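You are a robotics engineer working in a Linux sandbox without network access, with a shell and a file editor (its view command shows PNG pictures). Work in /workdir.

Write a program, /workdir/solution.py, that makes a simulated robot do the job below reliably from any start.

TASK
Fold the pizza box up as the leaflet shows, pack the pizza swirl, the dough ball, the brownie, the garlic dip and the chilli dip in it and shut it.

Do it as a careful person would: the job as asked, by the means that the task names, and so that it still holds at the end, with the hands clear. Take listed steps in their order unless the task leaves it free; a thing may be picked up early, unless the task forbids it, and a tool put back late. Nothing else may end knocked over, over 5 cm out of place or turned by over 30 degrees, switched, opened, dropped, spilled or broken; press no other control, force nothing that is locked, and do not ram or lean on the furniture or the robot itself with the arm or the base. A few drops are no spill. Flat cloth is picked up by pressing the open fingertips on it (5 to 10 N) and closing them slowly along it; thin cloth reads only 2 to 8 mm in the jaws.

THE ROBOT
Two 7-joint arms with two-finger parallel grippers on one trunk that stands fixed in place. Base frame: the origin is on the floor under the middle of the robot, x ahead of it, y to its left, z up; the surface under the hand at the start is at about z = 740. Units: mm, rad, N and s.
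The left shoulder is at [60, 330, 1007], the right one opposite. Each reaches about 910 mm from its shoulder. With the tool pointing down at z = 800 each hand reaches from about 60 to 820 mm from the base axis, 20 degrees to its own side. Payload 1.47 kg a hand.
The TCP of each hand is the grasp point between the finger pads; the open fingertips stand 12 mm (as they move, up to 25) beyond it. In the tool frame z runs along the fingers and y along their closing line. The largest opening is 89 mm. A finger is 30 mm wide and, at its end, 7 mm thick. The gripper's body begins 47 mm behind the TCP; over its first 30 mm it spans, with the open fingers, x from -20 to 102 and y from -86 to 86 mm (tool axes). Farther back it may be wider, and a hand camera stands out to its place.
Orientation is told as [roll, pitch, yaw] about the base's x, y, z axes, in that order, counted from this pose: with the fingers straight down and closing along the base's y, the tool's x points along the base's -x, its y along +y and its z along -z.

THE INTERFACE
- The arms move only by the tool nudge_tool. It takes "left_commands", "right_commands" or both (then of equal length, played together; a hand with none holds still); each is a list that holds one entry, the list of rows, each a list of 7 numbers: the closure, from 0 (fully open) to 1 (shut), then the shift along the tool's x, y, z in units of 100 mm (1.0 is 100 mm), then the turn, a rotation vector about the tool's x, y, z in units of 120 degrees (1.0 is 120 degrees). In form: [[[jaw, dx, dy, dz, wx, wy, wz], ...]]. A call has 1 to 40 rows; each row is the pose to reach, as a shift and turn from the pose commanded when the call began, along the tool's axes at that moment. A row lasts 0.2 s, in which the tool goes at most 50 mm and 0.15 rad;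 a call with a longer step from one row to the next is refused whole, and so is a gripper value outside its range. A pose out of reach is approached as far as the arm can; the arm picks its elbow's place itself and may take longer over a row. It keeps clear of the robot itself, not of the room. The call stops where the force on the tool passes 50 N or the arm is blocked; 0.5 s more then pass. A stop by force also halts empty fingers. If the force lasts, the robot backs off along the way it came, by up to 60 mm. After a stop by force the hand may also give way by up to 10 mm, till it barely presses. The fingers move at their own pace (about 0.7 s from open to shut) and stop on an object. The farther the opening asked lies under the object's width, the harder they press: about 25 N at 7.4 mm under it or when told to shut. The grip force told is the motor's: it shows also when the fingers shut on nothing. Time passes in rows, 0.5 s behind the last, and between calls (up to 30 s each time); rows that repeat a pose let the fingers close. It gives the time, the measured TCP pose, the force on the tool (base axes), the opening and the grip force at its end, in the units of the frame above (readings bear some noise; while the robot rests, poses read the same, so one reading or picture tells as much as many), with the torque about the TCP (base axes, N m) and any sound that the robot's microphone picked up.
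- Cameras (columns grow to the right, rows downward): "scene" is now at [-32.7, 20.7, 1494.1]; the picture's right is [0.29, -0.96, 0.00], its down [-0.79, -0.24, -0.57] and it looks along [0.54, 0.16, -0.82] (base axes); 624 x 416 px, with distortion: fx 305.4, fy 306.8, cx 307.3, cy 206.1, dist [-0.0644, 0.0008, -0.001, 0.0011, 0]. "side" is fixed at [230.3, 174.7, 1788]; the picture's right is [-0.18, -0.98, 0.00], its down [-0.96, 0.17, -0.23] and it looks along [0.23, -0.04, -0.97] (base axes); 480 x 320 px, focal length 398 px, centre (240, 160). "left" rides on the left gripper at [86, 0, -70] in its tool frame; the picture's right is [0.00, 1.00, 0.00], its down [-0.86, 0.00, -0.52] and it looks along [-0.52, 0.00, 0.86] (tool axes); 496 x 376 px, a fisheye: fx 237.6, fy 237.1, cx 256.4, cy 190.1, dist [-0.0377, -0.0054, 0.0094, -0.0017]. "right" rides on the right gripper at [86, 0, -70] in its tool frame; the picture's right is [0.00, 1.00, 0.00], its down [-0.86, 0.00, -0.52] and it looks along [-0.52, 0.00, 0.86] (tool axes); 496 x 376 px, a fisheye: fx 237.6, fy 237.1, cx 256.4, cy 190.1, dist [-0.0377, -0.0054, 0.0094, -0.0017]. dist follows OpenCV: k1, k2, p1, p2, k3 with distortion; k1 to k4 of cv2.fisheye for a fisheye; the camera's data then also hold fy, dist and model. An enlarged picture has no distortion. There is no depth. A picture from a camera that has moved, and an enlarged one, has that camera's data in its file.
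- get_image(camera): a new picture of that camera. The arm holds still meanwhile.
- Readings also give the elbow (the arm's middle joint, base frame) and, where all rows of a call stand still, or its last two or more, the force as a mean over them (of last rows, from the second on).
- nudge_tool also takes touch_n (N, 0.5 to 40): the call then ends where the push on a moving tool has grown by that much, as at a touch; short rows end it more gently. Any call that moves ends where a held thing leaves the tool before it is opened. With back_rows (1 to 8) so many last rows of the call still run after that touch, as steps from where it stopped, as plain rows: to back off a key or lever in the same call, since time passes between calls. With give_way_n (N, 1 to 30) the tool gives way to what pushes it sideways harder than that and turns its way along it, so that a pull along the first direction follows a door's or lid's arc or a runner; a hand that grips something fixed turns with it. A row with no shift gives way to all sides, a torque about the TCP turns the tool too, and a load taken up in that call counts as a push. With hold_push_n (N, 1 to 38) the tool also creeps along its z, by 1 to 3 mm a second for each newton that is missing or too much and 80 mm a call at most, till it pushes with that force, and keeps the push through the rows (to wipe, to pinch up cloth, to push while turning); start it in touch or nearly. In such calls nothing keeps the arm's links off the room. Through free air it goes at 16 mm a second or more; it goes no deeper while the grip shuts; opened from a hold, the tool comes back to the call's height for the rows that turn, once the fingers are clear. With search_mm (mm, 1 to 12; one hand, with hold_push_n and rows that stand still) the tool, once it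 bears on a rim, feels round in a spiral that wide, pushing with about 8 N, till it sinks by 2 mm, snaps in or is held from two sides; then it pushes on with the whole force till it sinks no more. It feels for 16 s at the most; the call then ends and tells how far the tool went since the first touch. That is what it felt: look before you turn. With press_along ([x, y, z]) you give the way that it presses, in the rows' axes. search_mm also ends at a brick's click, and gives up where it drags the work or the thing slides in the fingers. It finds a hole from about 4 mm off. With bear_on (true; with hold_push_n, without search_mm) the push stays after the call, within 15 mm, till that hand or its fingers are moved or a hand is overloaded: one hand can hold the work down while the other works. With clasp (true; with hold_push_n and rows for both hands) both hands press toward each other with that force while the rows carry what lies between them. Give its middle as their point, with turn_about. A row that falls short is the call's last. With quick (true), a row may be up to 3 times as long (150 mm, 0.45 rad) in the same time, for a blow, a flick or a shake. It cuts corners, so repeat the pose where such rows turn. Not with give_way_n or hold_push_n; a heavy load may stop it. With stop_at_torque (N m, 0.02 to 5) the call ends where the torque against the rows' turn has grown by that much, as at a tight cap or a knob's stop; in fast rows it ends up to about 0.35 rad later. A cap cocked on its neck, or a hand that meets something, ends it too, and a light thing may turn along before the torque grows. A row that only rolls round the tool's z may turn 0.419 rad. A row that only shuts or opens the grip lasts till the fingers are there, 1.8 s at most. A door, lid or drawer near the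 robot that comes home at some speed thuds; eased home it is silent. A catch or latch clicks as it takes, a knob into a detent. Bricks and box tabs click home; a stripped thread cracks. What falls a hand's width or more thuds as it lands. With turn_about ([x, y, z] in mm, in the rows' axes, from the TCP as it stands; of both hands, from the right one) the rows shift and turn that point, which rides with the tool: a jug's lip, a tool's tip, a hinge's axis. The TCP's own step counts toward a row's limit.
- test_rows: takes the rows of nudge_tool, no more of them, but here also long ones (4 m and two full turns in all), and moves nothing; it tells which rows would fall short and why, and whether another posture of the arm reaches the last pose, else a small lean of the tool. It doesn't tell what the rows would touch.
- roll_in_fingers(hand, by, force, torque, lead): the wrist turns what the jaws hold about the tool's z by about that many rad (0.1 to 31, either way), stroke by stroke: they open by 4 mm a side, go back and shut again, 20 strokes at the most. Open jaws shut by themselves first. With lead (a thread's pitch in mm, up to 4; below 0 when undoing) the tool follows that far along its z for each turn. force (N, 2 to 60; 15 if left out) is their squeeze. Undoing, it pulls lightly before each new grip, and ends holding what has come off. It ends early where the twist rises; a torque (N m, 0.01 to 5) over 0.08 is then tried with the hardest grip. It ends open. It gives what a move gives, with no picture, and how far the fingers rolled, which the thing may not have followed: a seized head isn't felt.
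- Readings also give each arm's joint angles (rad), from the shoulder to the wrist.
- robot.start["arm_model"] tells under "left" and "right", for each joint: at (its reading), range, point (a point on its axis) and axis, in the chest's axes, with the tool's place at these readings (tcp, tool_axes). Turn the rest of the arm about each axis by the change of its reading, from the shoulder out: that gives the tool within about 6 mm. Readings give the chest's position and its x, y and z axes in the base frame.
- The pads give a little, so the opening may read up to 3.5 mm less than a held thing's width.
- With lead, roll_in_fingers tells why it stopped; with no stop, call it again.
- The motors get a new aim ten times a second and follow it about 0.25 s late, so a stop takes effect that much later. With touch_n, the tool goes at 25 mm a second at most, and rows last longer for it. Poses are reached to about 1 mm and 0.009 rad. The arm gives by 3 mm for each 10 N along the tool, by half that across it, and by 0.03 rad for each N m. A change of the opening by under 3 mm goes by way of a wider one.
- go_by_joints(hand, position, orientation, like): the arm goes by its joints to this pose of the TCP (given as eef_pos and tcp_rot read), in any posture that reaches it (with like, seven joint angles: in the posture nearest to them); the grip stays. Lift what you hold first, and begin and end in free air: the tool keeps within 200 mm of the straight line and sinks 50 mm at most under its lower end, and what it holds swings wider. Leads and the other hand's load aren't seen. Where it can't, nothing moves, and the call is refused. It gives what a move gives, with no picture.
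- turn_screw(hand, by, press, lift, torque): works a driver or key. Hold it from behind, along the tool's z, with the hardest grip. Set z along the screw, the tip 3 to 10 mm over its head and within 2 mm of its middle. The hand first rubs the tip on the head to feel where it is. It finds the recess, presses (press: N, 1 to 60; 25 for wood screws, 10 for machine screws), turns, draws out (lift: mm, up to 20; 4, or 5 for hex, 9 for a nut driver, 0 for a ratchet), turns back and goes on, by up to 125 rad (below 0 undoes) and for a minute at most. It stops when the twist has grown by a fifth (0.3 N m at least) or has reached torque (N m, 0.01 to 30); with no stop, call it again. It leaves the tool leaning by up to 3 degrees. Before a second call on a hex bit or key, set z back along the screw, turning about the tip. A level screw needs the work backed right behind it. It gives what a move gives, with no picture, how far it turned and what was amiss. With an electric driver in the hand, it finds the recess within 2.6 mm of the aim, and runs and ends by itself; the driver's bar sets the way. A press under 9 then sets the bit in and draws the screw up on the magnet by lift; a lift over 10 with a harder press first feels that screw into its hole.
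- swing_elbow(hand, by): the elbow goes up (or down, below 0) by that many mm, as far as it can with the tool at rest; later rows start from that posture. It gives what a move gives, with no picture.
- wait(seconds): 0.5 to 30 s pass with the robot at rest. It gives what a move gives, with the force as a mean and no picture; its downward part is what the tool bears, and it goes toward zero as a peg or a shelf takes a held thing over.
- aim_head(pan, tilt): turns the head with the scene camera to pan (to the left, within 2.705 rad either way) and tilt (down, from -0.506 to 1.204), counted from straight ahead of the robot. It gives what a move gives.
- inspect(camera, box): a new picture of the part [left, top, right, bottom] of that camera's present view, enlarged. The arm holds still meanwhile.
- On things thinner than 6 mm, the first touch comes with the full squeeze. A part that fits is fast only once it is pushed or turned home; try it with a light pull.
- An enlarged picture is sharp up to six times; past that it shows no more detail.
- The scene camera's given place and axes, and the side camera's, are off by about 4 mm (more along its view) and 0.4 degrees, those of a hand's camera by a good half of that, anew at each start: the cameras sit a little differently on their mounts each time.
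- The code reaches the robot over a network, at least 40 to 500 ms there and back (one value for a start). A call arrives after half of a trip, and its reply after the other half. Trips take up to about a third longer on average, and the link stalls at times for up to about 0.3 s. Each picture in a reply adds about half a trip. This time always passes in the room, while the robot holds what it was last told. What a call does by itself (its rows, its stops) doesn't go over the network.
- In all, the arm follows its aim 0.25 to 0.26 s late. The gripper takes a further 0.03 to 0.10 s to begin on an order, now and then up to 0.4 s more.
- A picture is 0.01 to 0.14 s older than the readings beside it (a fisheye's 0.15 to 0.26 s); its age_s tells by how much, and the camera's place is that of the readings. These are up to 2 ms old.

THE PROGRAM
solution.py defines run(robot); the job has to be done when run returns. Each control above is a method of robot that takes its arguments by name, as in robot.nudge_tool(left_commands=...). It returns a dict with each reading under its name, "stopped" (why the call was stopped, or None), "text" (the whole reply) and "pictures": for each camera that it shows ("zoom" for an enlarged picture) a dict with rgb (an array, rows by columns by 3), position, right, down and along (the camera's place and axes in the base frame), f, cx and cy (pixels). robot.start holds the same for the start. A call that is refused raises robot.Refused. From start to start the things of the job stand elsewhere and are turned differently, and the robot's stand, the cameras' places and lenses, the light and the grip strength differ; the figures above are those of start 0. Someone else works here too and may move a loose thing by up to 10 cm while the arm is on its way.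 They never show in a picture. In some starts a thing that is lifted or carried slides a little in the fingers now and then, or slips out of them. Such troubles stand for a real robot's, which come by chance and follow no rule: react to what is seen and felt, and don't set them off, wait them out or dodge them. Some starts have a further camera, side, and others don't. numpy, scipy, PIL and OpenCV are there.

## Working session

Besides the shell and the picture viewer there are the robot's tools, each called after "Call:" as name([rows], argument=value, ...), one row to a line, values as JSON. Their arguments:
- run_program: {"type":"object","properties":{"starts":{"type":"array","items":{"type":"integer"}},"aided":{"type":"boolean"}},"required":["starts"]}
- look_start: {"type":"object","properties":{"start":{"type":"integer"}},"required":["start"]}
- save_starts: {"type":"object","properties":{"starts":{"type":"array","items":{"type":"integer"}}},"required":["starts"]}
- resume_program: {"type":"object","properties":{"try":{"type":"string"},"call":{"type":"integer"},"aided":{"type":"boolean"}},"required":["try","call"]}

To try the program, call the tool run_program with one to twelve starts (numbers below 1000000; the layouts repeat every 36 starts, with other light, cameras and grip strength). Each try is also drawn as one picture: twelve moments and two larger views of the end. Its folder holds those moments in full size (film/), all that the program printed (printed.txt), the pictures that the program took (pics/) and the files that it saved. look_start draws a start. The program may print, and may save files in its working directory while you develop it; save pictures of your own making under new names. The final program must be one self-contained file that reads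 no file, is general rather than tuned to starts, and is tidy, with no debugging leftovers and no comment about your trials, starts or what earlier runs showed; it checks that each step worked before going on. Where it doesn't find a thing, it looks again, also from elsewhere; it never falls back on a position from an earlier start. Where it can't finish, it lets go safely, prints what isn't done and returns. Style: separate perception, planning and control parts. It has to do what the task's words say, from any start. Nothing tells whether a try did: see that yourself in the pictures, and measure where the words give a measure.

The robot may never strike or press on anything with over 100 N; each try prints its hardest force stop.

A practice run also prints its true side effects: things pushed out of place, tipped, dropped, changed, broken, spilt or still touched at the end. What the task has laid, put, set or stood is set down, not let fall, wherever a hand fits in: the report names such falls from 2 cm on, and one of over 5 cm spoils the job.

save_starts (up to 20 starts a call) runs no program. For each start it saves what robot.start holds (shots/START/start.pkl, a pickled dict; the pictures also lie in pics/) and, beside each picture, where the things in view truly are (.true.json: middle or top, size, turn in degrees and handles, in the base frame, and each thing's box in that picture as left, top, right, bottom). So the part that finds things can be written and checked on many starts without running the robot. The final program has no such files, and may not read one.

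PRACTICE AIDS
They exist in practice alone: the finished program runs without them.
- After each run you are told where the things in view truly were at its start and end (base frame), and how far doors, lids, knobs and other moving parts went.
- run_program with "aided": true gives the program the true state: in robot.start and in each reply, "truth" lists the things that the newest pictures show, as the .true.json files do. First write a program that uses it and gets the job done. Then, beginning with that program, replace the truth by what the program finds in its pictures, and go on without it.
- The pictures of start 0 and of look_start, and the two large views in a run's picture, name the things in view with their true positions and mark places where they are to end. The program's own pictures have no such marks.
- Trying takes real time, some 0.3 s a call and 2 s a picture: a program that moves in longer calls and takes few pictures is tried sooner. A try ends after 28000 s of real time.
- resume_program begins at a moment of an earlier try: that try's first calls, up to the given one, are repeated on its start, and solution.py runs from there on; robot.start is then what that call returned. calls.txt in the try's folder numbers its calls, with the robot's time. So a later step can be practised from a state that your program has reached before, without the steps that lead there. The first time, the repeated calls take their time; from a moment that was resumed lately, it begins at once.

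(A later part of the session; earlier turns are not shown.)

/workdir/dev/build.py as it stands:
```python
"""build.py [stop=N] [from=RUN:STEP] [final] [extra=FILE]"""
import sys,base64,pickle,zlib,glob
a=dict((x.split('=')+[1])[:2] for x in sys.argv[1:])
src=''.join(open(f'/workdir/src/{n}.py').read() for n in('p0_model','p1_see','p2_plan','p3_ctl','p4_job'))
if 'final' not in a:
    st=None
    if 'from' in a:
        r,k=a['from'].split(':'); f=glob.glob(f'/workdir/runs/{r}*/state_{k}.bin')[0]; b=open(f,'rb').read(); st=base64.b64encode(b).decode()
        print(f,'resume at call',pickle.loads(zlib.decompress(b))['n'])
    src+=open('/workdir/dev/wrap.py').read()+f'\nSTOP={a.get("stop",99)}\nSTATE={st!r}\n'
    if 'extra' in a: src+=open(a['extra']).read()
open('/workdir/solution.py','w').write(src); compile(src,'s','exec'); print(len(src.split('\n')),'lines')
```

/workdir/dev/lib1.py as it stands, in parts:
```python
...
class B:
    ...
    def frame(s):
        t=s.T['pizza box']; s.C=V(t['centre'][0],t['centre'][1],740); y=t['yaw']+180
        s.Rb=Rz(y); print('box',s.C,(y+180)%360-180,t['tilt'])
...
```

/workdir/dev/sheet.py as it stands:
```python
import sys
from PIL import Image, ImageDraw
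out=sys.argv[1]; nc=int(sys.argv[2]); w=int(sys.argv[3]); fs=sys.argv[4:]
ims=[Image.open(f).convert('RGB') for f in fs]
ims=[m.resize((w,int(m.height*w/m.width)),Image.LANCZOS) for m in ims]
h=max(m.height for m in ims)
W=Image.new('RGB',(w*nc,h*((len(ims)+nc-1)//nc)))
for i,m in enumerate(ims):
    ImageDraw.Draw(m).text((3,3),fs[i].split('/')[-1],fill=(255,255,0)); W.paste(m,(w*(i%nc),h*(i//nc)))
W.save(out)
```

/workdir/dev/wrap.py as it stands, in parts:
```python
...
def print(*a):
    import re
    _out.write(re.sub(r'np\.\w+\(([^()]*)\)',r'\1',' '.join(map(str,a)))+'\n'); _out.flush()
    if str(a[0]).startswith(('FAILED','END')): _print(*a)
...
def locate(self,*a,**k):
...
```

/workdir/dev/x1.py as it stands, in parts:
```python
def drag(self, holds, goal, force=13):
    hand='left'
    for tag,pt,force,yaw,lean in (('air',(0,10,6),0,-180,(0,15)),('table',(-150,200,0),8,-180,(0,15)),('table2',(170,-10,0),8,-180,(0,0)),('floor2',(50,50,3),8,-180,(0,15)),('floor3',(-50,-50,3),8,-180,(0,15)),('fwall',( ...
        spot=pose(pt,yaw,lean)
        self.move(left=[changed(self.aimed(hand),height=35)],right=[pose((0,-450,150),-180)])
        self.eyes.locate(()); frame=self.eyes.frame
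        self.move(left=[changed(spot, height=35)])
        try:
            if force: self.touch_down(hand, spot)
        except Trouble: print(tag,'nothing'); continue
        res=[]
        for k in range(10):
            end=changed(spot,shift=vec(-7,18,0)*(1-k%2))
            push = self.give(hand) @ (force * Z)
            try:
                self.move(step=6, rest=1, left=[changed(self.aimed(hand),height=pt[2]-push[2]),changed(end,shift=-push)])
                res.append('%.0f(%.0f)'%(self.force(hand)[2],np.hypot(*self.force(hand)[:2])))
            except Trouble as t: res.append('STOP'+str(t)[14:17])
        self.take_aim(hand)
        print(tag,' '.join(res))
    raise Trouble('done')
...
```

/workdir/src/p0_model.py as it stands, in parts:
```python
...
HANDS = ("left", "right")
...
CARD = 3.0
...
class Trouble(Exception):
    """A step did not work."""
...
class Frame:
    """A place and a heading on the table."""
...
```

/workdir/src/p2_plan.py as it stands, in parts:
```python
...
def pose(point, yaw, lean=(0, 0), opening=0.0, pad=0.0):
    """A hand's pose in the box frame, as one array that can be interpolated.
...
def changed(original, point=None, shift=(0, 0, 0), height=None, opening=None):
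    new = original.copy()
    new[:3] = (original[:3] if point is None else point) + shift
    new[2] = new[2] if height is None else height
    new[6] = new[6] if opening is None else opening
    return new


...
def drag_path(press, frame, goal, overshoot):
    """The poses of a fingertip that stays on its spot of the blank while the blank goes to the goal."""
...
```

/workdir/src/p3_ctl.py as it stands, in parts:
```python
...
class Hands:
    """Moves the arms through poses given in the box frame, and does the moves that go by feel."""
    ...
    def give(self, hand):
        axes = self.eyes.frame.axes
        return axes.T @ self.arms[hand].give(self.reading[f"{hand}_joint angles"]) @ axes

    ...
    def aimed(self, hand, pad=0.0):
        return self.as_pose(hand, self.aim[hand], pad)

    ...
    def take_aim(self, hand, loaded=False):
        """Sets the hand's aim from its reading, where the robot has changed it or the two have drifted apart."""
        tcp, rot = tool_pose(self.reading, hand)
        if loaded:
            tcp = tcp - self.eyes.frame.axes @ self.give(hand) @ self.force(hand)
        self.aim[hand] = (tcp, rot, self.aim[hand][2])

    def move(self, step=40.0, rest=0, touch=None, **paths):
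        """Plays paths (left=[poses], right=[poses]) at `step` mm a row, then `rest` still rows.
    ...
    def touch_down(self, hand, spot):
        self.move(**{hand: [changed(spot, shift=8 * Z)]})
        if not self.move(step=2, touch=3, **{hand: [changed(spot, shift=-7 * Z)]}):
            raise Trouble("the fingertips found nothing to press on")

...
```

```bash
cd /workdir; sed -i "s/('air',(0,10,6),0,-180,(0,15)),('table',(-150,200,0),8,-180,(0,15)),//" dev/x1.py
python dev/build.py from=051_start21:1 stop=2 extra=dev/x1.py
```

```text
/workdir/runs/051_start21/state_1.bin resume at call 16
1602 lines
```

Call:
resume_program(try="051_start21", call=16, aided=true)

```text
start 21: the program ran to its end; ended at 206 s after 98 calls; force stops 3, the hardest at 50 N; side effects: pizza box is still touched; picture: runs/057_start21/film.png
truly, at the start (base frame, mm): pizza box middle [412.0, 179.0, 741.0], turned -158.0 degrees; pizza swirl middle [345.0, 471.0, 761.0], turned 104.0 degrees; pizza box inside top [413.0, 177.0, 743.0], turned -158.0 degrees; dough ball middle [437.0, 494.0, 764.0], turned 144.0 degrees; brownie middle [529.0, 518.0, 760.0], turned 112.0 degrees; garlic dip middle [371.0, 558.0, 762.0], turned -76.0 degrees; chilli dip middle [464.0, 582.0, 762.0], turned -56.0 degrees; pizza box back wall middle [459.0, 65.0, 742.0], turned to 0.0 degrees (shut 90.0, open 0.0); pizza box left back ear middle [568.0, 111.0, 741.0], turned to 0.0 degrees (shut 90.0, open 0.0); pizza box right back ear middle [350.0, 20.0, 741.0], turned to 0.0 degrees (shut 90.0, open 0.0); pizza box lid middle [505.0, -44.0, 742.0], turned to 0.5 degrees (shut 90.0, open 0.0); white serving board middle [427.0, 533.0, 745.0], turned -76.0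 degrees; pizza box left side middle [521.0, 224.0, 741.0], turned to 0.0 degrees (shut 90.0, open 0.0); pizza box left lid wing middle [606.0, -6.0, 742.0], turned to -0.0 degrees (shut 90.0, open 0.0); pizza box right side middle [303.0, 134.0, 741.0], turned to 0.0 degrees (shut 90.0, open 0.0); pizza box right lid wing middle [406.0, -89.0, 742.0], turned to -0.0 degrees (shut 90.0, open 0.0)
truly, at the end (base frame, mm): pizza box middle [425.0, 191.0, 741.0], turned -155.0 degrees; pizza swirl middle [345.0, 471.0, 761.0], turned 104.0 degrees; pizza box inside top [426.0, 190.0, 743.0], turned -155.0 degrees; dough ball middle [437.0, 494.0, 764.0], turned 144.0 degrees; brownie middle [529.0, 518.0, 760.0], turned 112.0 degrees; garlic dip middle [371.0, 558.0, 762.0], turned -76.0 degrees; chilli dip middle [464.0, 582.0, 762.0], turned -56.0 degrees; pizza box front wall middle [373.0, 303.0, 742.0], turned to 0.0 degrees (shut 90.0, open 0.0); pizza box right side middle [318.0, 141.0, 742.0], turned to 0.3 degrees (shut 90.0, open 0.0); pizza box left side middle [532.0, 241.0, 742.0], turned to 0.2 degrees (shut 90.0, open 0.0); pizza box back wall middle [477.0, 79.0, 742.0], turned to 0.0 degrees (shut 90.0, open 0.0); pizza box wall top middle [360.0, 330.0, 742.0], turned to 0.5 degrees (shut 90.0, open 0.0); pizza box right front ear middle [266.0, 252.0, 742.0], turned to 0.1 degrees (shut 90.0, open 0.0); pizza box left front ear middle [480.0, 352.0, 742.0], turned to 0.0 degrees (shut 90.0, open 0.0); pizza box inner wall middle [347.0, 356.0, 742.0], turned to 0.0 degrees (shut 90.0, open 0.0); red-striped towel middle [552.0, -225.0, 756.0]
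truly, parts that move: pizza box back wall turns from 90 (shut) to 0 (open) degrees: 0 at the start, -0.1 to 0.1 on the way, 0 at the end; pizza box left back ear turns from 90 (shut) to 0 (open) degrees: 0 at the start, 0 to 0.3 on the way, 0.3 at the end; pizza box right back ear turns from 90 (shut) to 0 (open) degrees: 0 at the start, 0 to 0.4 on the way, 0.4 at the end; pizza box lid turns from 90 (shut) to 0 (open) degrees: 0.5 at the start, 0.3 to 0.5 on the way, 0.4 at the end; pizza box left side turns from 90 (shut) to 0 (open) degrees: 0 at the start, 0 to 0.3 on the way, 0.2 at the end; pizza box left lid wing turns from 90 (shut) to 0 (open) degrees: -0 at the start, -0 to 0.9 on the way, 0.9 at the end; pizza box right side turns from 90 (shut) to 0 (open) degrees: 0 at the start, 0 to 0.3 on the way, 0.3 at the end; pizza box right lid wing turns from 90 (shut) to 0 (open) degrees: -0 at the start, -0 to 0.9 on the way, 0.9 at the end
FAILED call 111 Trouble('done') @ <lambda>:1155 > slide_box:1217 > drag:1600 k3=2 Fw=1 Nw=1
```

```bash
cd /workdir; cut -c1-200 runs/057_start21/out.txt
```

```text
== 1 slide the blank to where the tray can be folded (call 17, t=21, real 0)
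  look#20 t=21 [411.  178.7  22.6] moved [-0.4 -0.2  0. ] err [-1.  -0.3  0.6] tilt 0 
  look#22 t=31 [411.  178.4  22.6] moved [ 0.1 -0.3 -0. ] err [-1.  -0.6  0.6] tilt 0 
table2 7(3) 13(8) 7(4) 11(6) 7(5) 12(6) 7(4) 12(7) 7(5) 11(7)
  look#37 t=61 [411.1 178.5  22.6] moved [0.  0.1 0. ] err [-0.9 -0.5  0.6] tilt 0 
floor2 8(4) 14(6) 7(3) 15(6) 10(3) 15(6) 8(3) 13(6) 8(3) 9(4)
  look#52 t=89 [421.9 177.9  23.1] moved [10.8 -0.6  0.5] err [-1.1 -0.1  0.1] tilt 0 
floor3 6(2) 12(4) 7(3) 12(5) 8(3) 11(4) 8(4) 10(4) 8(2) 13(5)
  look#67 t=118 [430.6 171.5  23.6] moved [ 8.7 -6.4  0.5] err [-1.4 -0.5  0.6] tilt 0 
fwall 6(3) 10(4) 6(3) 10(4) 7(4) 12(4) 8(3) 12(5) 8(1) 12(5)
  look#82 t=146 [437.8 168.3  24.9] moved [ 7.2 -3.2  1.4] err [-1.2 -0.7 -0.1] tilt 0 
lid 7(2) 6(3) 8(1) 14(4) 13(2) 6(1) 9(1) STOP 6  6(1) STOP 3 
  look#98 t=175 [418.4 191.7  25. ] moved [-19.4  23.4   0.1] err [-0.6  0.7  0. ] tilt 0 k3=2 Fw=1 Nw=1
floor 7(2) 10(4) 8(3) 12(5) 8(3) 13(6) 8(3) STOP 5  7(2) 9(3)
FAILED call 111 Trouble('done') @ <lambda>:1155 > slide_box:1217 > drag:1600 k3=2 Fw=1 Nw=1
```

```bash
cd /workdir; cat > dev/x1.py <<'E'

def drag(self, holds, goal, force=13):
    for tag,pl,pr,force in (('a',(45,45),(-45,-200),13),('b',(-45,45),(45,-285),13),('c',(30,25),(-30,-215),13),('d',(45,60),(50,-195),13),('hold',(45,35),None,30),('hold0',(45,0),None,30),('holdc',(20,-35),None,30)):
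        holds={'left':pose((*pl,CARD),-180,(0,15))}
        if pr: holds['right']=pose((*pr,CARD),-180,(0,-8))
        self.move(**{hand: [changed(self.aimed(hand),height=25)] for hand in HANDS})
        self.eyes.locate(()); frame=self.eyes.frame
        self.move(**{hand: [changed(spot, shift=25 * Z)] for hand, spot in holds.items()})
        for hand, spot in holds.items():
            self.touch_down(hand, spot)
        res=[]
        for k in range(12):
            g=Frame(frame.x-14*(1-k%2),frame.y+10*(1-k%2),frame.yaw-4*(1-k%2)*(len(holds)-1))
            paths={}
            for hand, spot in holds.items():
                end=drag_path(spot, frame, g, 1.0)[-1]
                push = self.give(hand) @ (force * Z)
                paths[hand]=[changed(self.aimed(hand),height=CARD-push[2]),changed(end,shift=-push)]
            try:
                self.move(step=6, rest=1, **paths)
                res.append('/'.join('%.0f(%.0f)'%(self.force(h)[2],np.hypot(*self.force(h)[:2])) for h in holds))
            except Trouble as t: res.append('STOP'+str(t)[14:20])
        for h in holds: self.take_aim(h)
        print(tag,' '.join(res))
    raise Trouble('done')
Hands.drag=drag
E
python dev/build.py from=051_start21:1 stop=2 extra=dev/x1.py
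```

```text
/workdir/runs/051_start21/state_1.bin resume at call 16
1605 lines
```

Call:
resume_program(try="051_start21", call=16, aided=true)

```text
start 21: the program ran to its end; ended at 270 s after 134 calls; force stops 36, the hardest at 54 N; side effects: pizza box is still touched; picture: runs/058_start21/film.png
truly, at the start (base frame, mm): pizza box middle [412.0, 179.0, 741.0], turned -158.0 degrees; pizza swirl middle [345.0, 471.0, 761.0], turned 104.0 degrees; pizza box inside top [413.0, 177.0, 743.0], turned -158.0 degrees; dough ball middle [437.0, 494.0, 764.0], turned 144.0 degrees; brownie middle [529.0, 518.0, 760.0], turned 112.0 degrees; garlic dip middle [371.0, 558.0, 762.0], turned -76.0 degrees; chilli dip middle [464.0, 582.0, 762.0], turned -56.0 degrees; pizza box back wall middle [459.0, 65.0, 742.0], turned to 0.0 degrees (shut 90.0, open 0.0); pizza box left back ear middle [568.0, 111.0, 741.0], turned to 0.0 degrees (shut 90.0, open 0.0); pizza box right back ear middle [350.0, 20.0, 741.0], turned to 0.0 degrees (shut 90.0, open 0.0); pizza box lid middle [505.0, -44.0, 742.0], turned to 0.5 degrees (shut 90.0, open 0.0); white serving board middle [427.0, 533.0, 745.0], turned -76.0 degrees; pizza box left side middle [521.0, 224.0, 741.0], turned to 0.0 degrees (shut 90.0, open 0.0); pizza box left lid wing middle [606.0, -6.0, 742.0], turned to -0.0 degrees (shut 90.0, open 0.0); pizza box right side middle [303.0, 134.0, 741.0], turned to 0.0 degrees (shut 90.0, open 0.0); pizza box right lid wing middle [406.0, -89.0, 742.0], turned to -0.0 degrees (shut 90.0, open 0.0)
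truly, at the end (base frame, mm): pizza box middle [459.0, 162.0, 741.0], turned -149.0 degrees; pizza swirl middle [345.0, 471.0, 761.0], turned 104.0 degrees; pizza box inside top [460.0, 160.0, 743.0], turned -149.0 degrees; dough ball middle [437.0, 494.0, 764.0], turned 144.0 degrees; brownie middle [529.0, 518.0, 760.0], turned 112.0 degrees; garlic dip middle [371.0, 558.0, 762.0], turned -76.0 degrees; chilli dip middle [464.0, 582.0, 762.0], turned -56.0 degrees; pizza box back wall middle [522.0, 56.0, 742.0], turned to 0.1 degrees (shut 90.0, open 0.0); pizza box lid middle [583.0, -46.0, 742.0], turned to 0.3 degrees (shut 90.0, open 0.0); pizza box left back ear middle [623.0, 117.0, 742.0], turned to 0.7 degrees (shut 90.0, open 0.0); pizza box left side middle [560.0, 222.0, 742.0], turned to 0.7 degrees (shut 90.0, open 0.0); pizza box left lid wing middle [677.0, 7.0, 742.0], turned to -0.1 degrees (shut 90.0, open 0.0); pizza box right side middle [357.0, 101.0, 742.0], turned to 0.8 degrees (shut 90.0, open 0.0); pizza box front wall middle [396.0, 267.0, 742.0], turned to 0.2 degrees (shut 90.0, open 0.0); pizza box right back ear middle [420.0, -4.0, 742.0], turned to 0.8 degrees (shut 90.0, open 0.0); pizza box right lid wing middle [492.0, -104.0, 743.0], turned to 0.9 degrees (shut 90.0, open 0.0)
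truly, parts that move: pizza box back wall turns from 90 (shut) to 0 (open) degrees: 0 at the start, -0.1 to 0.3 on the way, 0.1 at the end; pizza box left back ear turns from 90 (shut) to 0 (open) degrees: 0 at the start, 0 to 0.8 on the way, 0.7 at the end; pizza box right back ear turns from 90 (shut) to 0 (open) degrees: 0 at the start, 0 to 0.8 on the way, 0.8 at the end; pizza box lid turns from 90 (shut) to 0 (open) degrees: 0.5 at the start, 0.1 to 0.6 on the way, 0.3 at the end; pizza box left side turns from 90 (shut) to 0 (open) degrees: 0 at the start, 0 to 0.8 on the way, 0.7 at the end; pizza box left lid wing turns from 90 (shut) to 0 (open) degrees: -0 at the start, -0.2 to 1.1 on the way, -0.1 at the end; pizza box right side turns from 90 (shut) to 0 (open) degrees: 0 at the start, 0 to 0.8 on the way, 0.8 at the end; pizza box right lid wing turns from 90 (shut) to 0 (open) degrees: -0 at the start, -0 to 1.3 on the way, 0.9 at the end
FAILED call 147 Trouble('done') @ <lambda>:1155 > slide_box:1217 > drag:1603 Ns=1 Nbe=1 k3=2 Nw=1
```

```bash
cd /workdir; cut -c1-200 runs/058_start21/out.txt
```

```text
== 1 slide the blank to where the tray can be folded (call 17, t=21, real 0)
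  look#20 t=21 [411.  178.7  22.6] moved [-0.4 -0.2  0. ] err [-1.  -0.3  0.6] tilt 0 
  look#22 t=29 [410.9 178.5  22.6] moved [-0.  -0.2 -0. ] err [-1.1 -0.5  0.6] tilt 0 
a 11(4)/10(3) STOP 4 (le 13(2)/12(5) STOP 5 (le 14(3)/13(6) 16(6)/17(6) 11(3)/13(5) 15(5)/16(5) 13(3)/13(6) 18(7)/16(5) 15(2)/14(7) 18(6)/17(7)
  look#41 t=69 [420.4 175.   24. ] moved [ 9.4 -3.5  1.4] err [-1.6 -0.  -0. ] tilt 0 
b 9(3)/5(1) STOP 4 (le STOP 5 (le STOP 5 (le STOP 6 (le STOP 6 (le 15(2)/24(4) STOP 6 (le 15(1)/8(1) STOP 5 (le 13(3)/11(1) STOP 5 (le
  look#60 t=104 [428.5 182.   30.7] moved [8.2 7.  6.7] err [-0.5 -1.  -0.3] tilt 0 k3=2 Fw=1 Nw=1
c STOP 9 (ri 18(7)/11(3) 12(2)/12(5) STOP 7 (le 16(5)/12(6) 18(8)/12(3) 14(4)/14(7) 20(7)/9(3) 14(1)/12(6) STOP 7 (le 14(3)/12(7) STOP 7 (le
  look#79 t=142 [442.2 176.4  32.8] moved [13.7 -5.6  2.1] err [-0.8 -0.6 -0.2] tilt 0 k3=2 Fw=1 Nw=1
d 11(4)/13(4) 14(5)/15(5) 10(4)/14(5) 15(7)/16(5) 10(4)/12(5) 16(5)/16(4) 8(3)/13(6) 14(6)/16(5) 10(2)/13(5) 14(7)/14(5) 13(3)/12(6) 16(7)/16(7)
  look#98 t=177 [447.7 175.6  32.4] moved [ 5.4 -0.8 -0.4] err [-1.3 -0.4  0.4] tilt 0 k3=2 Nw=1
hold STOP 9 (le 39(14) STOP 5 (le STOP 5 (le 25(10) 39(15) 27(10) STOP 5 (le STOP 4 (le 34(9) 27(7) 36(13)
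  look#115 t=207 [448.  171.2  32.2] moved [ 0.4 -4.4 -0.2] err [-1.   0.2  0.2] tilt 0 k3=2 Nw=1
hold0 STOP 9 (le STOP 6 (le STOP 8 (le STOP 4 (le 27(10) STOP 5 (le 28(11) STOP 5 (le STOP 5 (le 39(13) STOP 5 (le 38(16)
  look#132 t=238 [449.4 164.7  31.8] moved [ 1.4 -6.5 -0.4] err [-1.6 -0.3 -0.2] tilt 0 Fbe=1 k3=2 Nw=1
holdc STOP 8 (le 26(7) STOP 3 (le 26(7) STOP 4 (le STOP 6 (le STOP 6 (le 26(10) STOP 3 (le STOP 8 (le STOP 9 (le STOP 8 (le
FAILED call 147 Trouble('done') @ <lambda>:1155 > slide_box:1217 > drag:1603 Ns=1 Nbe=1 k3=2 Nw=1
```

```bash
cd /workdir; python - <<'E'
s=open('dev/x1.py').read()
a=s.index("(('a'"); b=s.index(":\n        holds=")
s=s[:a]+"(('walls13',(0,122),(0,-123),13),('walls13b',(40,128),(-40,-118),13),('walls7',(0,122),(0,-123),7),('ears',(118,122),(118,-122),11),('inner',(0,180),(0,-123),11),('corner',(70,75),(70,-175),11),('holdedge',(75,0),None,30),('holdfw',(0,122),None,30))"+s[b:]
open('dev/x1.py','w').write(s)
E
python dev/build.py from=051_start21:1 stop=2 extra=dev/x1.py
```

```text
/workdir/runs/051_start21/state_1.bin resume at call 16
1605 lines
```

Call:
resume_program(try="051_start21", call=16, aided=true)

```text
start 21: the program ran to its end; ended at 316 s after 155 calls; force stops 5, the hardest at 50 N; side effects: pizza box front is still touched; picture: runs/059_start21/film.png
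truly, at the start (base frame, mm): pizza box middle [412.0, 179.0, 741.0], turned -158.0 degrees; pizza swirl middle [345.0, 471.0, 761.0], turned 104.0 degrees; pizza box inside top [413.0, 177.0, 743.0], turned -158.0 degrees; dough ball middle [437.0, 494.0, 764.0], turned 144.0 degrees; brownie middle [529.0, 518.0, 760.0], turned 112.0 degrees; garlic dip middle [371.0, 558.0, 762.0], turned -76.0 degrees; chilli dip middle [464.0, 582.0, 762.0], turned -56.0 degrees; pizza box back wall middle [459.0, 65.0, 742.0], turned to 0.0 degrees (shut 90.0, open 0.0); pizza box left back ear middle [568.0, 111.0, 741.0], turned to 0.0 degrees (shut 90.0, open 0.0); pizza box right back ear middle [350.0, 20.0, 741.0], turned to 0.0 degrees (shut 90.0, open 0.0); pizza box lid middle [505.0, -44.0, 742.0], turned to 0.5 degrees (shut 90.0, open 0.0); white serving board middle [427.0, 533.0, 745.0], turned -76.0 degrees; pizza box left side middle [521.0, 224.0, 741.0], turned to 0.0 degrees (shut 90.0, open 0.0); pizza box left lid wing middle [606.0, -6.0, 742.0], turned to -0.0 degrees (shut 90.0, open 0.0); pizza box right side middle [303.0, 134.0, 741.0], turned to 0.0 degrees (shut 90.0, open 0.0); pizza box right lid wing middle [406.0, -89.0, 742.0], turned to -0.0 degrees (shut 90.0, open 0.0)
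truly, at the end (base frame, mm): pizza box middle [415.0, 204.0, 741.0], turned -156.0 degrees; pizza swirl middle [345.0, 471.0, 761.0], turned 104.0 degrees; pizza box inside top [416.0, 202.0, 743.0], turned -156.0 degrees; dough ball middle [437.0, 494.0, 764.0], turned 144.0 degrees; brownie middle [529.0, 518.0, 760.0], turned 112.0 degrees; garlic dip middle [371.0, 558.0, 762.0], turned -76.0 degrees; chilli dip middle [464.0, 582.0, 762.0], turned -56.0 degrees; pizza box front wall middle [365.0, 316.0, 741.0], turned to -0.1 degrees (shut 90.0, open 0.0); pizza box wall top middle [353.0, 344.0, 741.0], turned to 1.2 degrees (shut 90.0, open 0.0); pizza box inner wall middle [341.0, 371.0, 742.0], turned to 0.0 degrees (shut 90.0, open 0.0); pizza box left lid wing middle [613.0, 23.0, 742.0], turned to 0.0 degrees (shut 90.0, open 0.0); pizza box left back ear middle [572.0, 139.0, 742.0], turned to 0.6 degrees (shut 90.0, open 0.0); pizza box lid middle [512.0, -17.0, 742.0], turned to 0.4 degrees (shut 90.0, open 0.0); pizza box back wall middle [465.0, 91.0, 742.0], turned to 0.0 degrees (shut 90.0, open 0.0); pizza box right front ear middle [257.0, 268.0, 742.0], turned to 0.1 degrees (shut 90.0, open 0.0); pizza box left front ear middle [473.0, 363.0, 742.0], turned to 0.2 degrees (shut 90.0, open 0.0)
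truly, parts that move: pizza box back wall turns from 90 (shut) to 0 (open) degrees: 0 at the start, -0.1 to 0.2 on the way, 0 at the end; pizza box left back ear turns from 90 (shut) to 0 (open) degrees: 0 at the start, 0 to 0.6 on the way, 0.6 at the end; pizza box right back ear turns from 90 (shut) to 0 (open) degrees: 0 at the start, 0 to 0.1 on the way, 0.1 at the end; pizza box lid turns from 90 (shut) to 0 (open) degrees: 0.5 at the start, 0.2 to 0.5 on the way, 0.4 at the end; pizza box left side turns from 90 (shut) to 0 (open) degrees: 0 at the start, 0 to 0.5 on the way, 0.5 at the end; pizza box left lid wing turns from 90 (shut) to 0 (open) degrees: -0 at the start, -0 to -0 on the way, 0 at the end; pizza box right side turns from 90 (shut) to 0 (open) degrees: 0 at the start, 0 to 0.1 on the way, 0.1 at the end; pizza box right lid wing turns from 90 (shut) to 0 (open) degrees: -0 at the start, -0 to -0 on the way, -0 at the end
FAILED call 168 Trouble('done') @ <lambda>:1155 > slide_box:1217 > drag:1603 f2=1 k3=1
```

```bash
cd /workdir; cut -c1-200 runs/059_start21/out.txt
```

```text
== 1 slide the blank to where the tray can be folded (call 17, t=21, real 0)
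  look#20 t=21 [411.  178.7  22.6] moved [-0.3 -0.2  0. ] err [-1.  -0.3  0.6] tilt 0 
  look#22 t=28 [411.  178.5  22.6] moved [ 0.  -0.2 -0. ] err [-1.  -0.5  0.6] tilt 0 
walls13 10(4)/12(5) 15(5)/12(5) 11(3)/10(5) 14(7)/14(6) 12(5)/10(4) 14(6)/14(6) 11(5)/11(4) 10(4)/14(6) 11(4)/11(5) 14(7)/13(4) 10(5)/10(4) 14(5)/15(7)
  look#41 t=66 [411.6 182.8  23.3] moved [0.7 4.3 0.7] err [-1.4 -0.2  0.3] tilt 0 f2=1
walls13b 10(3)/10(4) 14(5)/13(6) 12(4)/10(4) 12(5)/13(6) 10(4)/10(5) 14(5)/12(4) 13(4)/9(4) 15(5)/15(7) 11(4)/9(4) 14(5)/12(6) 12(4)/9(4) 12(4)/12(6)
  look#60 t=103 [412.6 187.5  24.2] moved [0.9 4.7 1. ] err [-1.4 -0.5  0.2] tilt 0 f2=1
walls7 8(2)/6(4) 10(5)/9(3) 5(3)/7(4) 9(3)/9(5) 6(2)/8(4) 8(4)/11(5) 8(2)/8(4) 11(4)/10(4) 9(4)/9(4) 11(6)/10(4) 8(3)/9(4) 9(4)/10(5)
  look#79 t=137 [414.6 192.4  24.4] moved [2.1 4.9 0.1] err [-1.4 -0.6  0.4] tilt 0 f2=1
ears 10(4)/10(5) 10(4)/13(5) 10(4)/11(4) 11(5)/12(4) 10(3)/9(5) 9(4)/13(6) 9(3)/9(5) 8(3)/13(5) 10(3)/10(5) 13(7)/14(5) 12(3)/10(4) 11(5)/13(6)
  look#98 t=173 [414.4 195.7  24.1] moved [-0.2  3.3 -0.2] err [-1.6 -0.3  0.1] tilt 0 f2=1
inner 9(2)/10(3) 10(4)/12(5) 9(3)/9(5) 9(4)/12(5) 10(3)/9(4) 12(5)/11(4) 12(4)/9(4) 12(6)/11(4) 9(2)/9(4) 12(4)/10(5) 12(5)/9(4) 8(4)/11(4)
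  look#117 t=209 [419.6 199.5  24.4] moved [5.2 3.8 0.3] err [-1.4 -0.5  0.4] tilt 0 
corner 9(3)/7(3) 12(4)/10(4) 10(5)/9(2) 12(4)/7(3) 8(3)/8(4) 12(5)/10(4) 10(3)/8(3) 12(5)/9(3) 9(3)/7(3) 13(5)/10(3) 10(4)/9(3) 12(4)/8(3)
  look#136 t=245 [422.  199.1  23.5] moved [ 2.4 -0.4 -0.9] err [-1.   0.1  0.5] tilt 0 
holdedge 22(9) STOP 5 (le 27(9) 36(12) 27(7) STOP 5 (le 29(9) STOP 5 (le 26(11) STOP 5 (le 27(10) STOP 5 (le
  look#153 t=280 [419.  201.5  23.7] moved [-3.   2.3  0.2] err [-1.  -0.5 -0.3] tilt 0 k3=1
holdfw 26(10) 36(13) 22(9) 37(14) 21(7) 38(13) 25(6) 33(11) 22(8) 36(14) 23(8) 33(12)
FAILED call 168 Trouble('done') @ <lambda>:1155 > slide_box:1217 > drag:1603 f2=1 k3=1
```

```bash
cd /workdir/runs; for s in 31 18 12 24 34; do echo "=== $s"; tail -7 051_start$s/calls_log.txt | sed -E 's/ (Fs|k1)=.*//' | cut -c1-250; done; grep -hE 'pick|grip|place' 051_start{12,24,34}/out.txt | grep -v '==' | cut -c1-200
```

```text
=== 31
117 t=270 fold_ears>fold_ear>wait | R(still) n0 [ -8.9 -29.5   6.4] y0 l[-16. -12.] w0.0 F[ 1.2 -0.  33.1]
118 t=274 fold_ears>fold_ear | L n16 [ 73.7 142.8  85.3] y-180 l[7. 8.] w0.0 F[-0.2 -0.4 -0.2] | R(still) n0 [ -8.9 -29.5   6.4] y0 l[-16. -12.] w0.0 F[ 1.9 -0.5 32.6]
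  look#120 t=274 [378.4 214.8   2.2] moved [-0.1  0.8  0.1] err [-0.6 -0.2  0.2] tilt 0
121 t=279 fold_ears>fold_ear>travel | L n8 [-137.2   94.7   84.3] y-180 l[-0.  8.] w0.0 F[0.1 0.6 0.4] | R(still) n0 [ -9.  -30.3   6.4] y0 l[-16. -12.] w0.0 F[ 2.6 -1.2 32.4]
122 t=280 fold_ears>fold_ear | L n3 [-137.7   94.6   74. ] y-180 l[0. 8.] w0.0 F[0.1 0.6 0.1] | R(still) n0 [ -9.  -30.3   6.4] y0 l[-16. -12.] w0.0 F[ 1.9 -0.2 32.9]
      ! left hand out of reach, approached as far as the arm can: row 1 (row 1: the arm would meet the robot's body; short by 13.0 mm and 0.0 rad)
126 t=285 withdraw>let_go | R n8 [-10.  -31.   16.3] y0 l[-15. -10.] w0.0 F[0.  0.2 0.6]
=== 18
139 t=282 fold_front | L n7 [  0.  177.6  14.1] y-180 l[-0. 20.] w39.5 F[ 0.2  1.5 -0.2] | R(still) n0 [-10.5 -31.9   6.6] y-0 l[-17. -11.] w0.1 F[-1.2 -2.8 36. ]
140 t=287 fold_front | L n22 [-0.1 62.2 93.5] y-180 l[-0. 22.] w39.5 F[-0.6  1.5  1.9] | R(still) n0 [-10.5 -31.9   6.6] y-0 l[-17. -11.] w0.1 F[-0.2 -2.1 35. ]
141 t=291 fold_front | L n19 [  3.1 179.6  80.1] y-182 l[ 1. 44.] w46.0 F[-0.5 -0.1 -0.4] | R(still) n0 [ -9.9 -31.    7.6] y-0 l[-17. -11.] w0.1 F[-0.9 -0.8  4.3]
      ! the left wrist leant on something, up to 30 N
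      ! stopped in row 19 (left hand): the arm was blocked; the commanded pose is now the measured one
145 t=294 withdraw>let_go | R n8 [ -2.6 -23.9  45.3] y-0 l[-17. -11.] w0.1 F[-0.5  0.3 -0.1]
      ! the left wrist leant on something, up to 9 N
=== 12
383 t=711 pack>pack_one | L n4 [-51.6  32.3   8.5] y-180 l[0. 0.] w54.1 F[ 0.2 -0.3 -0.3]
384 t=713 pack>pack_one | L n5 [-51.7  32.1  82.3] y-180 l[0. 0.] w54.1 F[ 0.9 -0.6 -0.2]
385 t=716 pack>pack_one>pick>spot_food>travel | L n10 [-112.6  306.6  111.8] y-143 l[ 0. -0.] w69.8 F[-0.3 -0.1  0. ]
386 t=717 pack>pack_one>pick>spot_food | L n2 [-112.6  306.4  111.7] y-143 l[-0. -0.] w69.8 F[-0.6  0.6  1.3]
388 t=720 pack>pack_one>pick>travel | L n4 [-83.6 329.9  82.8] y-143 l[0. 0.] w66.8 F[ 0.2  0.  -0.4]
      ! the left forearm leant on something, up to 31 N
      ! stopped in row 4 (left hand): the arm was blocked; the commanded pose is now the measured one
=== 24
360 t=719 pack>pack_one>pick>travel | L n4 [-47.9 367.7  46.9] y-149 l[ 0. -0.] w66.5 F[ 0.4  0.1 -0.9]
361 t=720 pack>pack_one>pick | L n13 [-47.4 368.2  40.5] y-149 l[ 0. -1.] w65.9 F[ 0.3 -3.1 -0.1]
      ! stopped in row 3 (left hand): the force on the tool changed by as much as was asked; the commanded pose now lies on the row's line, as far along as the tool got
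362 t=722 pack>pack_one>pick>spot_food>travel | L n5 [-93.1 343.  110.5] y-150 l[-0.  0.] w70.3 F[ 0.5 -0.9 -0.8]
363 t=724 pack>pack_one>pick>spot_food | L n2 [-93.  343.1 110.5] y-150 l[-0.  0.] w70.3 F[ 0.4 -0.1  0.3]
365 t=726 pack>pack_one>pick>travel | L n4 [-49.  367.4  65.9] y-149 l[ 0. -0.] w67.0 F[-0.6 -0.8  0.2]
      ! stopped in row 4 (left hand): the force on the tool passed its limit at 50 N (the readings are from after the stop); the commanded pose is now the measured one
=== 34
302 t=587 fold_lid>park>travel | L n14 [-22.  248.6 149.4] y-180 l[-0.  0.] w0.0 F[-0.1  0.2 -0.1]
  look#305 t=587 [460.4 264.6  -4.1] moved [-0.7  1.4  0. ] err [-0.6 -0.4 -0.1] tilt 0
== 8 pack the food
308 t=594 pack>pack_one>pick>spot_food>travel | L n7 [ 18.3 353.8 107.7] y-143 l[0. 0.] w69.4 F[0.3 0.6 0.5]
309 t=595 pack>pack_one>pick>spot_food | L n2 [ 18.3 353.6 108.1] y-144 l[0. 0.] w69.4 F[0.2 0.1 0.3]
311 t=597 pack>pack_one>pick>travel | L n4 [ 64.6 380.   70.5] y-143 l[ 0. -0.] w72.4 F[-0.5 -0.5  0.1]
      ! stopped in row 4 (left hand): the force on the tool passed its limit at 50 N (the readings are from after the stop); the commanded pose is now the measured one
   pick pizza swirl [439.  452.  762.6] 0.76 0 Grasp(yaw=-162.16152864354717, lean=array([-0., -0.]), width=53) True 10.2
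     grip 52.6 10.1 [ 0.6 -0.5  0.1]
     place True [ 33.1 -35.3   7.8] [0.  0.7 0.3]
   pick dough ball [533. 471. 766.] 0.87 0 Grasp(yaw=-163.40532014162355, lean=array([-0., -0.]), width=46) True 10.1
     grip 45.5 9.5 [-0.4  0.8 -0.2]
     place True [-32.6 -34.2   7.3] [ 0.2 -0.4  0.8]
   pick brownie [624.  489.  761.6] 0.9 108 Grasp(yaw=-162.00000000000003, lean=array([-0., -0.]), width=48) True 10.2
     grip 48.1 12.8 [ 0.2 -0.6  0.3]
     place True [ 0.6 32.6  7.8] [0.1 1.3 1.3]
   pick garlic dip [470. 538. 774.] 0.91 0 Grasp(yaw=-153.10037873073117, lean=array([-0., -0.]), width=47) True 10.2
     grip 46.5 9.7 [0.8 0.1 0. ]
     place True [-51.4  32.2   8.5] [0.1 0.3 0.5]
   !! 388 pack>pack_one>pick>travel the left forearm leant on something, up to 31 N
FAILED call 388 Trouble('stopped in row 4 (left hand): the arm was blocked; the commanded pose is now the measured one') @ pack:1437 > <genexpr>:1437 > pack_one:1408 > pick:1390 > travel:1036 > move:1
   pick pizza swirl [475.  461.  762.6] 0.82 0 Grasp(yaw=-162.49359541968826, lean=array([-0., -0.]), width=53) True 10.3
     grip 52.6 8.9 [ 0.1  0.6 -0.5]
     place True [ 32.1 -37.6   8.4] [-0.4  0.3  0.9]
   pick dough ball [571. 459. 766.] 0.89 0 Grasp(yaw=-165.84246232063532, lean=array([-0., -0.]), width=46) True 10.1
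     grip 45.2 5.2 [-1.  -0.   0.3]
     place True [-33.8 -35.7   7.3] [-0.5  0.7  0.9]
   pick brownie [663.  456.  761.6] 0.88 96 Grasp(yaw=-174.00000000000003, lean=array([-0., -0.]), width=48) True 10.1
     grip 48.2 10.5 [ 0.6 -0.7  0.3]
     place True [-0.3 32.5  7.9] [ 0.2 -0.9  1.1]
   pick garlic dip [524. 538. 774.] 0.91 0 Grasp(yaw=-155.86474090631913, lean=array([-0., -0.]), width=47) True 40.5
FAILED call 365 Trouble('stopped in row 4 (left hand): the force on the tool passed its limit at 50 N (the readings are from after the stop); the commanded pose is now the measured one') @ pack:1437 >
FAILED call 311 Trouble('stopped in row 4 (left hand): the force on the tool passed its limit at 50 N (the readings are from after the stop); the commanded pose is now the measured one') @ pack:1437 >
```

```bash
cd /workdir/runs; for s in 12 34; do echo "=== $s"; grep -B1 -E '^   (fold|ear|front|back) ' 051_start$s/out.txt | grep -v '^--' | sed -E 's/.*tilt/      tilt/' | paste - - | cut -c1-200; done
```

```text
=== 12
      tilt 0 Fs=91 Ffe=-31 Fbe=-31	   fold far side 7.6 122 130
      tilt 0 Fs=91 Ns=89 Ffe=-31 Nfe=-20 Fbe=-31 Nbe=-20	   fold near side 10.9 80 130
      tilt 0 Fs=91 Ns=86 Ffe=-31 Nfe=-20 Fbe=-31 Nbe=90	   ear near back ear 2.1 (0, 130)
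      tilt 0 Fs=87 Ns=86 Ffe=-31 Nfe=-20 Fbe=90 Nbe=90	   ear far back ear 2.3 (0, 130)
      tilt 0 Fs=88 Ns=86 Ffe=92 Nfe=-20 Fbe=90 Nbe=90	   ear far front ear 2.4 (90, 130)
      tilt 0 Fs=88 Ns=84 Ffe=92 Nfe=89 Fbe=90 Nbe=90	   ear near front ear 0.5 (56, 130)
      tilt 0 Fs=88 Ns=84 Ffe=92 Nfe=89 Fbe=90 Nbe=90 f1=42 f2=7 f3=18	   front (42, 52)
      tilt 0 Fs=89 Ns=89 Ffe=90 Nfe=90 Fbe=89 Nbe=90 f1=90 f2=82 f3=98	   front (88, 130)
      tilt 0 Fs=89 Ns=89 Ffe=90 Nfe=90 Fbe=89 Nbe=90 f1=90 f2=82 f3=98 k1=90 k3=24	   back (102, 126)
      tilt 0 Fs=89 Ns=89 Ffe=90 Nfe=90 Fbe=89 Nbe=90 f1=90 f2=82 f3=98 k1=90 k3=18	   back (20, 22)
      tilt 24 Fs=89 Ns=89 Ffe=90 Nfe=90 Fbe=89 Nbe=90 f1=90 f2=82 f3=98 k1=22 k2=2 k3=18 Fw=95	   fold far wing 4.4 94 130
      tilt 24 Fs=89 Ns=89 Ffe=90 Nfe=90 Fbe=89 Nbe=90 f1=90 f2=82 f3=98 k1=22 k2=2 k3=50 Fw=95	   fold flap 3.4 48 130
      tilt 24 Fs=89 Ns=89 Ffe=90 Nfe=90 Fbe=89 Nbe=90 f1=90 f2=82 f3=98 k1=22 k2=2 k3=50 Fw=95 Nw=96	   fold near wing 8.3 78 130
      tilt 0 Fs=89 Ns=89 Ffe=90 Nfe=90 Fbe=89 Nbe=90 f1=90 f2=81 f3=98 k1=22 k2=3 k3=50 Fw=95 Nw=96	   back (22, 24)
=== 34
      tilt 0 Fs=92 Ffe=-35 Fbe=-35	   fold far side 6.4 78 130
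      tilt 0 Fs=92 Ns=89 Ffe=-35 Nfe=-19 Fbe=-35 Nbe=-19	   fold near side 12.9 78 130
      tilt 0 Fs=92 Ns=79 Ffe=-35 Nfe=-19 Fbe=-35 Nbe=86	   ear near back ear 0.4 (0, 130)
      tilt 0 Fs=86 Ns=79 Ffe=-35 Nfe=-19 Fbe=88 Nbe=86	   ear far back ear 3.0 (0, 130)
      tilt 0 Fs=86 Ns=79 Ffe=90 Nfe=-19 Fbe=88 Nbe=86	   ear far front ear 2.4 (84, 130)
      tilt 0 Fs=86 Ns=84 Ffe=90 Nfe=90 Fbe=88 Nbe=86	   ear near front ear 0.7 (54, 130)
      tilt 0 Fs=86 Ns=84 Ffe=90 Nfe=89 Fbe=88 Nbe=86 f1=42 f2=6 f3=19	   front (42, 130)
      tilt 0 Fs=89 Ns=89 Ffe=90 Nfe=90 Fbe=88 Nbe=85 f1=90 f2=86 f3=93	   front (88, 130)
      tilt 0 Fs=89 Ns=89 Ffe=90 Nfe=90 Fbe=88 Nbe=85 f1=90 f2=86 f3=93 k1=90 k3=25	   back (88, 124)
      tilt 0 Fs=89 Ns=89 Ffe=90 Nfe=90 Fbe=88 Nbe=85 f1=90 f2=86 f3=93 k1=90 k3=19	   back (20, 20)
      tilt 24 Fs=89 Ns=89 Ffe=90 Nfe=90 Fbe=88 Nbe=85 f1=90 f2=86 f3=93 k1=22 k2=2 k3=19 Fw=96	   fold far wing 3.9 94 130
      tilt 24 Fs=89 Ns=89 Ffe=90 Nfe=90 Fbe=88 Nbe=85 f1=90 f2=86 f3=93 k1=22 k2=2 k3=51 Fw=96	   fold flap 3.0 50 130
      tilt 24 Fs=89 Ns=89 Ffe=90 Nfe=90 Fbe=88 Nbe=85 f1=90 f2=86 f3=93 k1=22 k2=2 k3=51 Fw=96 Nw=96	   fold near wing 9.9 78 130
      tilt 0 Fs=89 Ns=89 Ffe=90 Nfe=90 Fbe=88 Nbe=85 f1=90 f2=86 f3=93 k1=22 k2=3 k3=51 Fw=96 Nw=96	   back (22, 24)
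```

```bash
cd /workdir; cat dev/ov.py dev/t7.py dev/t5.py | head -90; python dev/sheet.py v.png 3 624 $(for s in 12 24 34; do ls runs/051_start$s/pics/*scene.png | tail -1; done) $(for s in 12 24 34; do ls runs/051_start$s/pics/*left.png | tail -1; done)
```

```text
import json,pickle,zlib,glob,sys
exec(''.join(open(f'/workdir/src/{n}.py').read() for n in ('p0_model','p1_see','p2_plan')))
from PIL import Image
np.set_printoptions(precision=1,suppress=True,linewidth=200)
S=pickle.load(open('/workdir/shots/2/start.pkl','rb')); ARMS={h:ArmModel(S,h) for h in HANDS}
def state(run,k): return pickle.loads(zlib.decompress(open(glob.glob(f'/workdir/runs/{run}*/state_{k}.bin')[0],'rb').read()))
def fileview(f,mounts,reading=S):
    d=json.load(open(f[:-4]+'.json')); d['rgb']=np.array(Image.open(f).convert('RGB')); cam=f[:-4].split('_')[-1].replace('zoom','scene')
    return View(cam,d,reading,ARMS,mounts)
def overlay(v,frame,angles,im=None,col=(0,255,0),z=1):
    im=cv2.resize(v.data['rgb'],None,fx=z,fy=z,interpolation=cv2.INTER_CUBIC) if im is None else im; pl=folded(angles)
    for n,p in PANELS.items():
        cv2.polylines(im,[np.round((v.project(frame.to_base(placed(pl,n,p.rim+1.5*Z)))+.5)*z-.5).astype(np.int32)],True,col,1)
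    return im
import pickle,time,sys
exec(''.join(open(f'src/{n}.py').read() for n in ('p0_model','p1_see','p2_plan','p3_ctl','p4_job')))
from PIL import Image
np.set_printoptions(precision=0,suppress=True,linewidth=200)
rooms=pickle.load(open('dev/rooms.pkl','rb')); s=pickle.load(open('shots/2/start.pkl','rb')); arms={h:ArmModel(s,h) for h in HANDS}
tiles=[]
for i in map(int,sys.argv[1:]):
    d,f=rooms[i]; room=Room.__new__(Room); room.__dict__=d; out=f'{i} e{room.edge:.0f} {vec(*f)}'
    s=pickle.load(open(f'shots/{i}/start.pkl','rb')); v=View('scene',s['pictures']['scene'],s,arms,{'scene':np.zeros(6)})
    G=table_grid(np.arange(150,860,2.5),np.arange(-400,640,2.5),0); im=v.sample(v.rgb,v.project(G))*1.3; b=room.clearance(G)<0; im[b]=im[b]*.7+(60,0,60); im[np.abs(room.inland(G))<2]=(0,255,0); im=np.clip(im,0,255).astype(np.uint8)
    for needs,col in ((TRAY_NEEDS,(255,255,0)),(LID_NEEDS,(0,255,255))):
        g=choose_place(room,arms,needs,Frame(*f)); ol=np.concatenate([PANELS[name].rim[::6] for name in needs.panels])
        sp=[np.linalg.norm((g.to_base(np.c_[p,np.zeros(len(p))])-arms[h].shoulder)[:,:2],axis=1) for h,p in needs.wrists.items()]
        out+=f' | {vec(g.x,g.y,g.yaw)} ol{room.clearance(g.to_base(ol)).min():.0f} cl{room.clearance(g.to_base(needs.clear)).min():.0f} tb{room.inland(g.to_base(needs.on_table)).min():.0f} r{np.concatenate(sp).min():.0f}-{np.concatenate(sp).max():.0f}'
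        for p in g.to_base(np.r_[np.concatenate([PANELS[name].rim for name in needs.panels]),needs.clear]): cv2.circle(im,(int((p[1]+400)/2.5),int((p[0]-150)/2.5)),0,col)
    print(out); im=np.ascontiguousarray(im[::-1,::-1]); cv2.putText(im,str(i),(5,20),0,.7,(255,255,0),2); tiles.append(im)
while len(tiles)%4: tiles.append(tiles[0]*0)
Image.fromarray(np.vstack([np.hstack(tiles[k:k+4]) for k in range(0,len(tiles),4)])).save('v.png')
exec(open('dev/t1.py').read().split("if __name__")[0])
from PIL import Image
tiles=[]; rooms={}
for i in range(36):
    s,vs,mounts=load(i); T=truth(i); b=T['pizza box']; f=fit_box(vs,{},list(PANELS),Frame(*b['centre'][:2],wrap(b['yaw']+180)),True)
    t0=time.time(); tints=table_tints(vs,f); room=Room(vs,f,tints); rooms[i]=(room.__dict__,(f.x,f.y,f.yaw)); t1=time.time(); out=''
    for n in FOODS:
        g=find_food(vs,tints,n,vec(520,350),420)
        out+=' | '+('None' if g is None else '%d %d %.2f'%(*(g.point[:2]-T[n]['centre'][:2]),g.score) if n in T else '?')
    print(i,room.edge,round(room.slope,2),out,'%.1f %.1f'%(t1-t0,time.time()-t1))
    G=table_grid(room.xs,room.ys,0); im=vs[0].sample(vs[0].rgb,vs[0].project(G))*1.; im[room.blocked>0]=im[room.blocked>0]*.5+(120,0,120); im[np.abs(room.inland(G))<3]=(0,255,0)
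    im=np.ascontiguousarray(im[::-1,::-1][25:,10:-30]).astype(np.uint8); cv2.putText(im,str(i),(5,20),0,.6,(255,255,0)); tiles.append(im)
pickle.dump(rooms,open('dev/rooms.pkl','wb'))
Image.fromarray(np.vstack([np.hstack(tiles[6*k:6*k+6]) for k in range(6)])).save('v.png')
```

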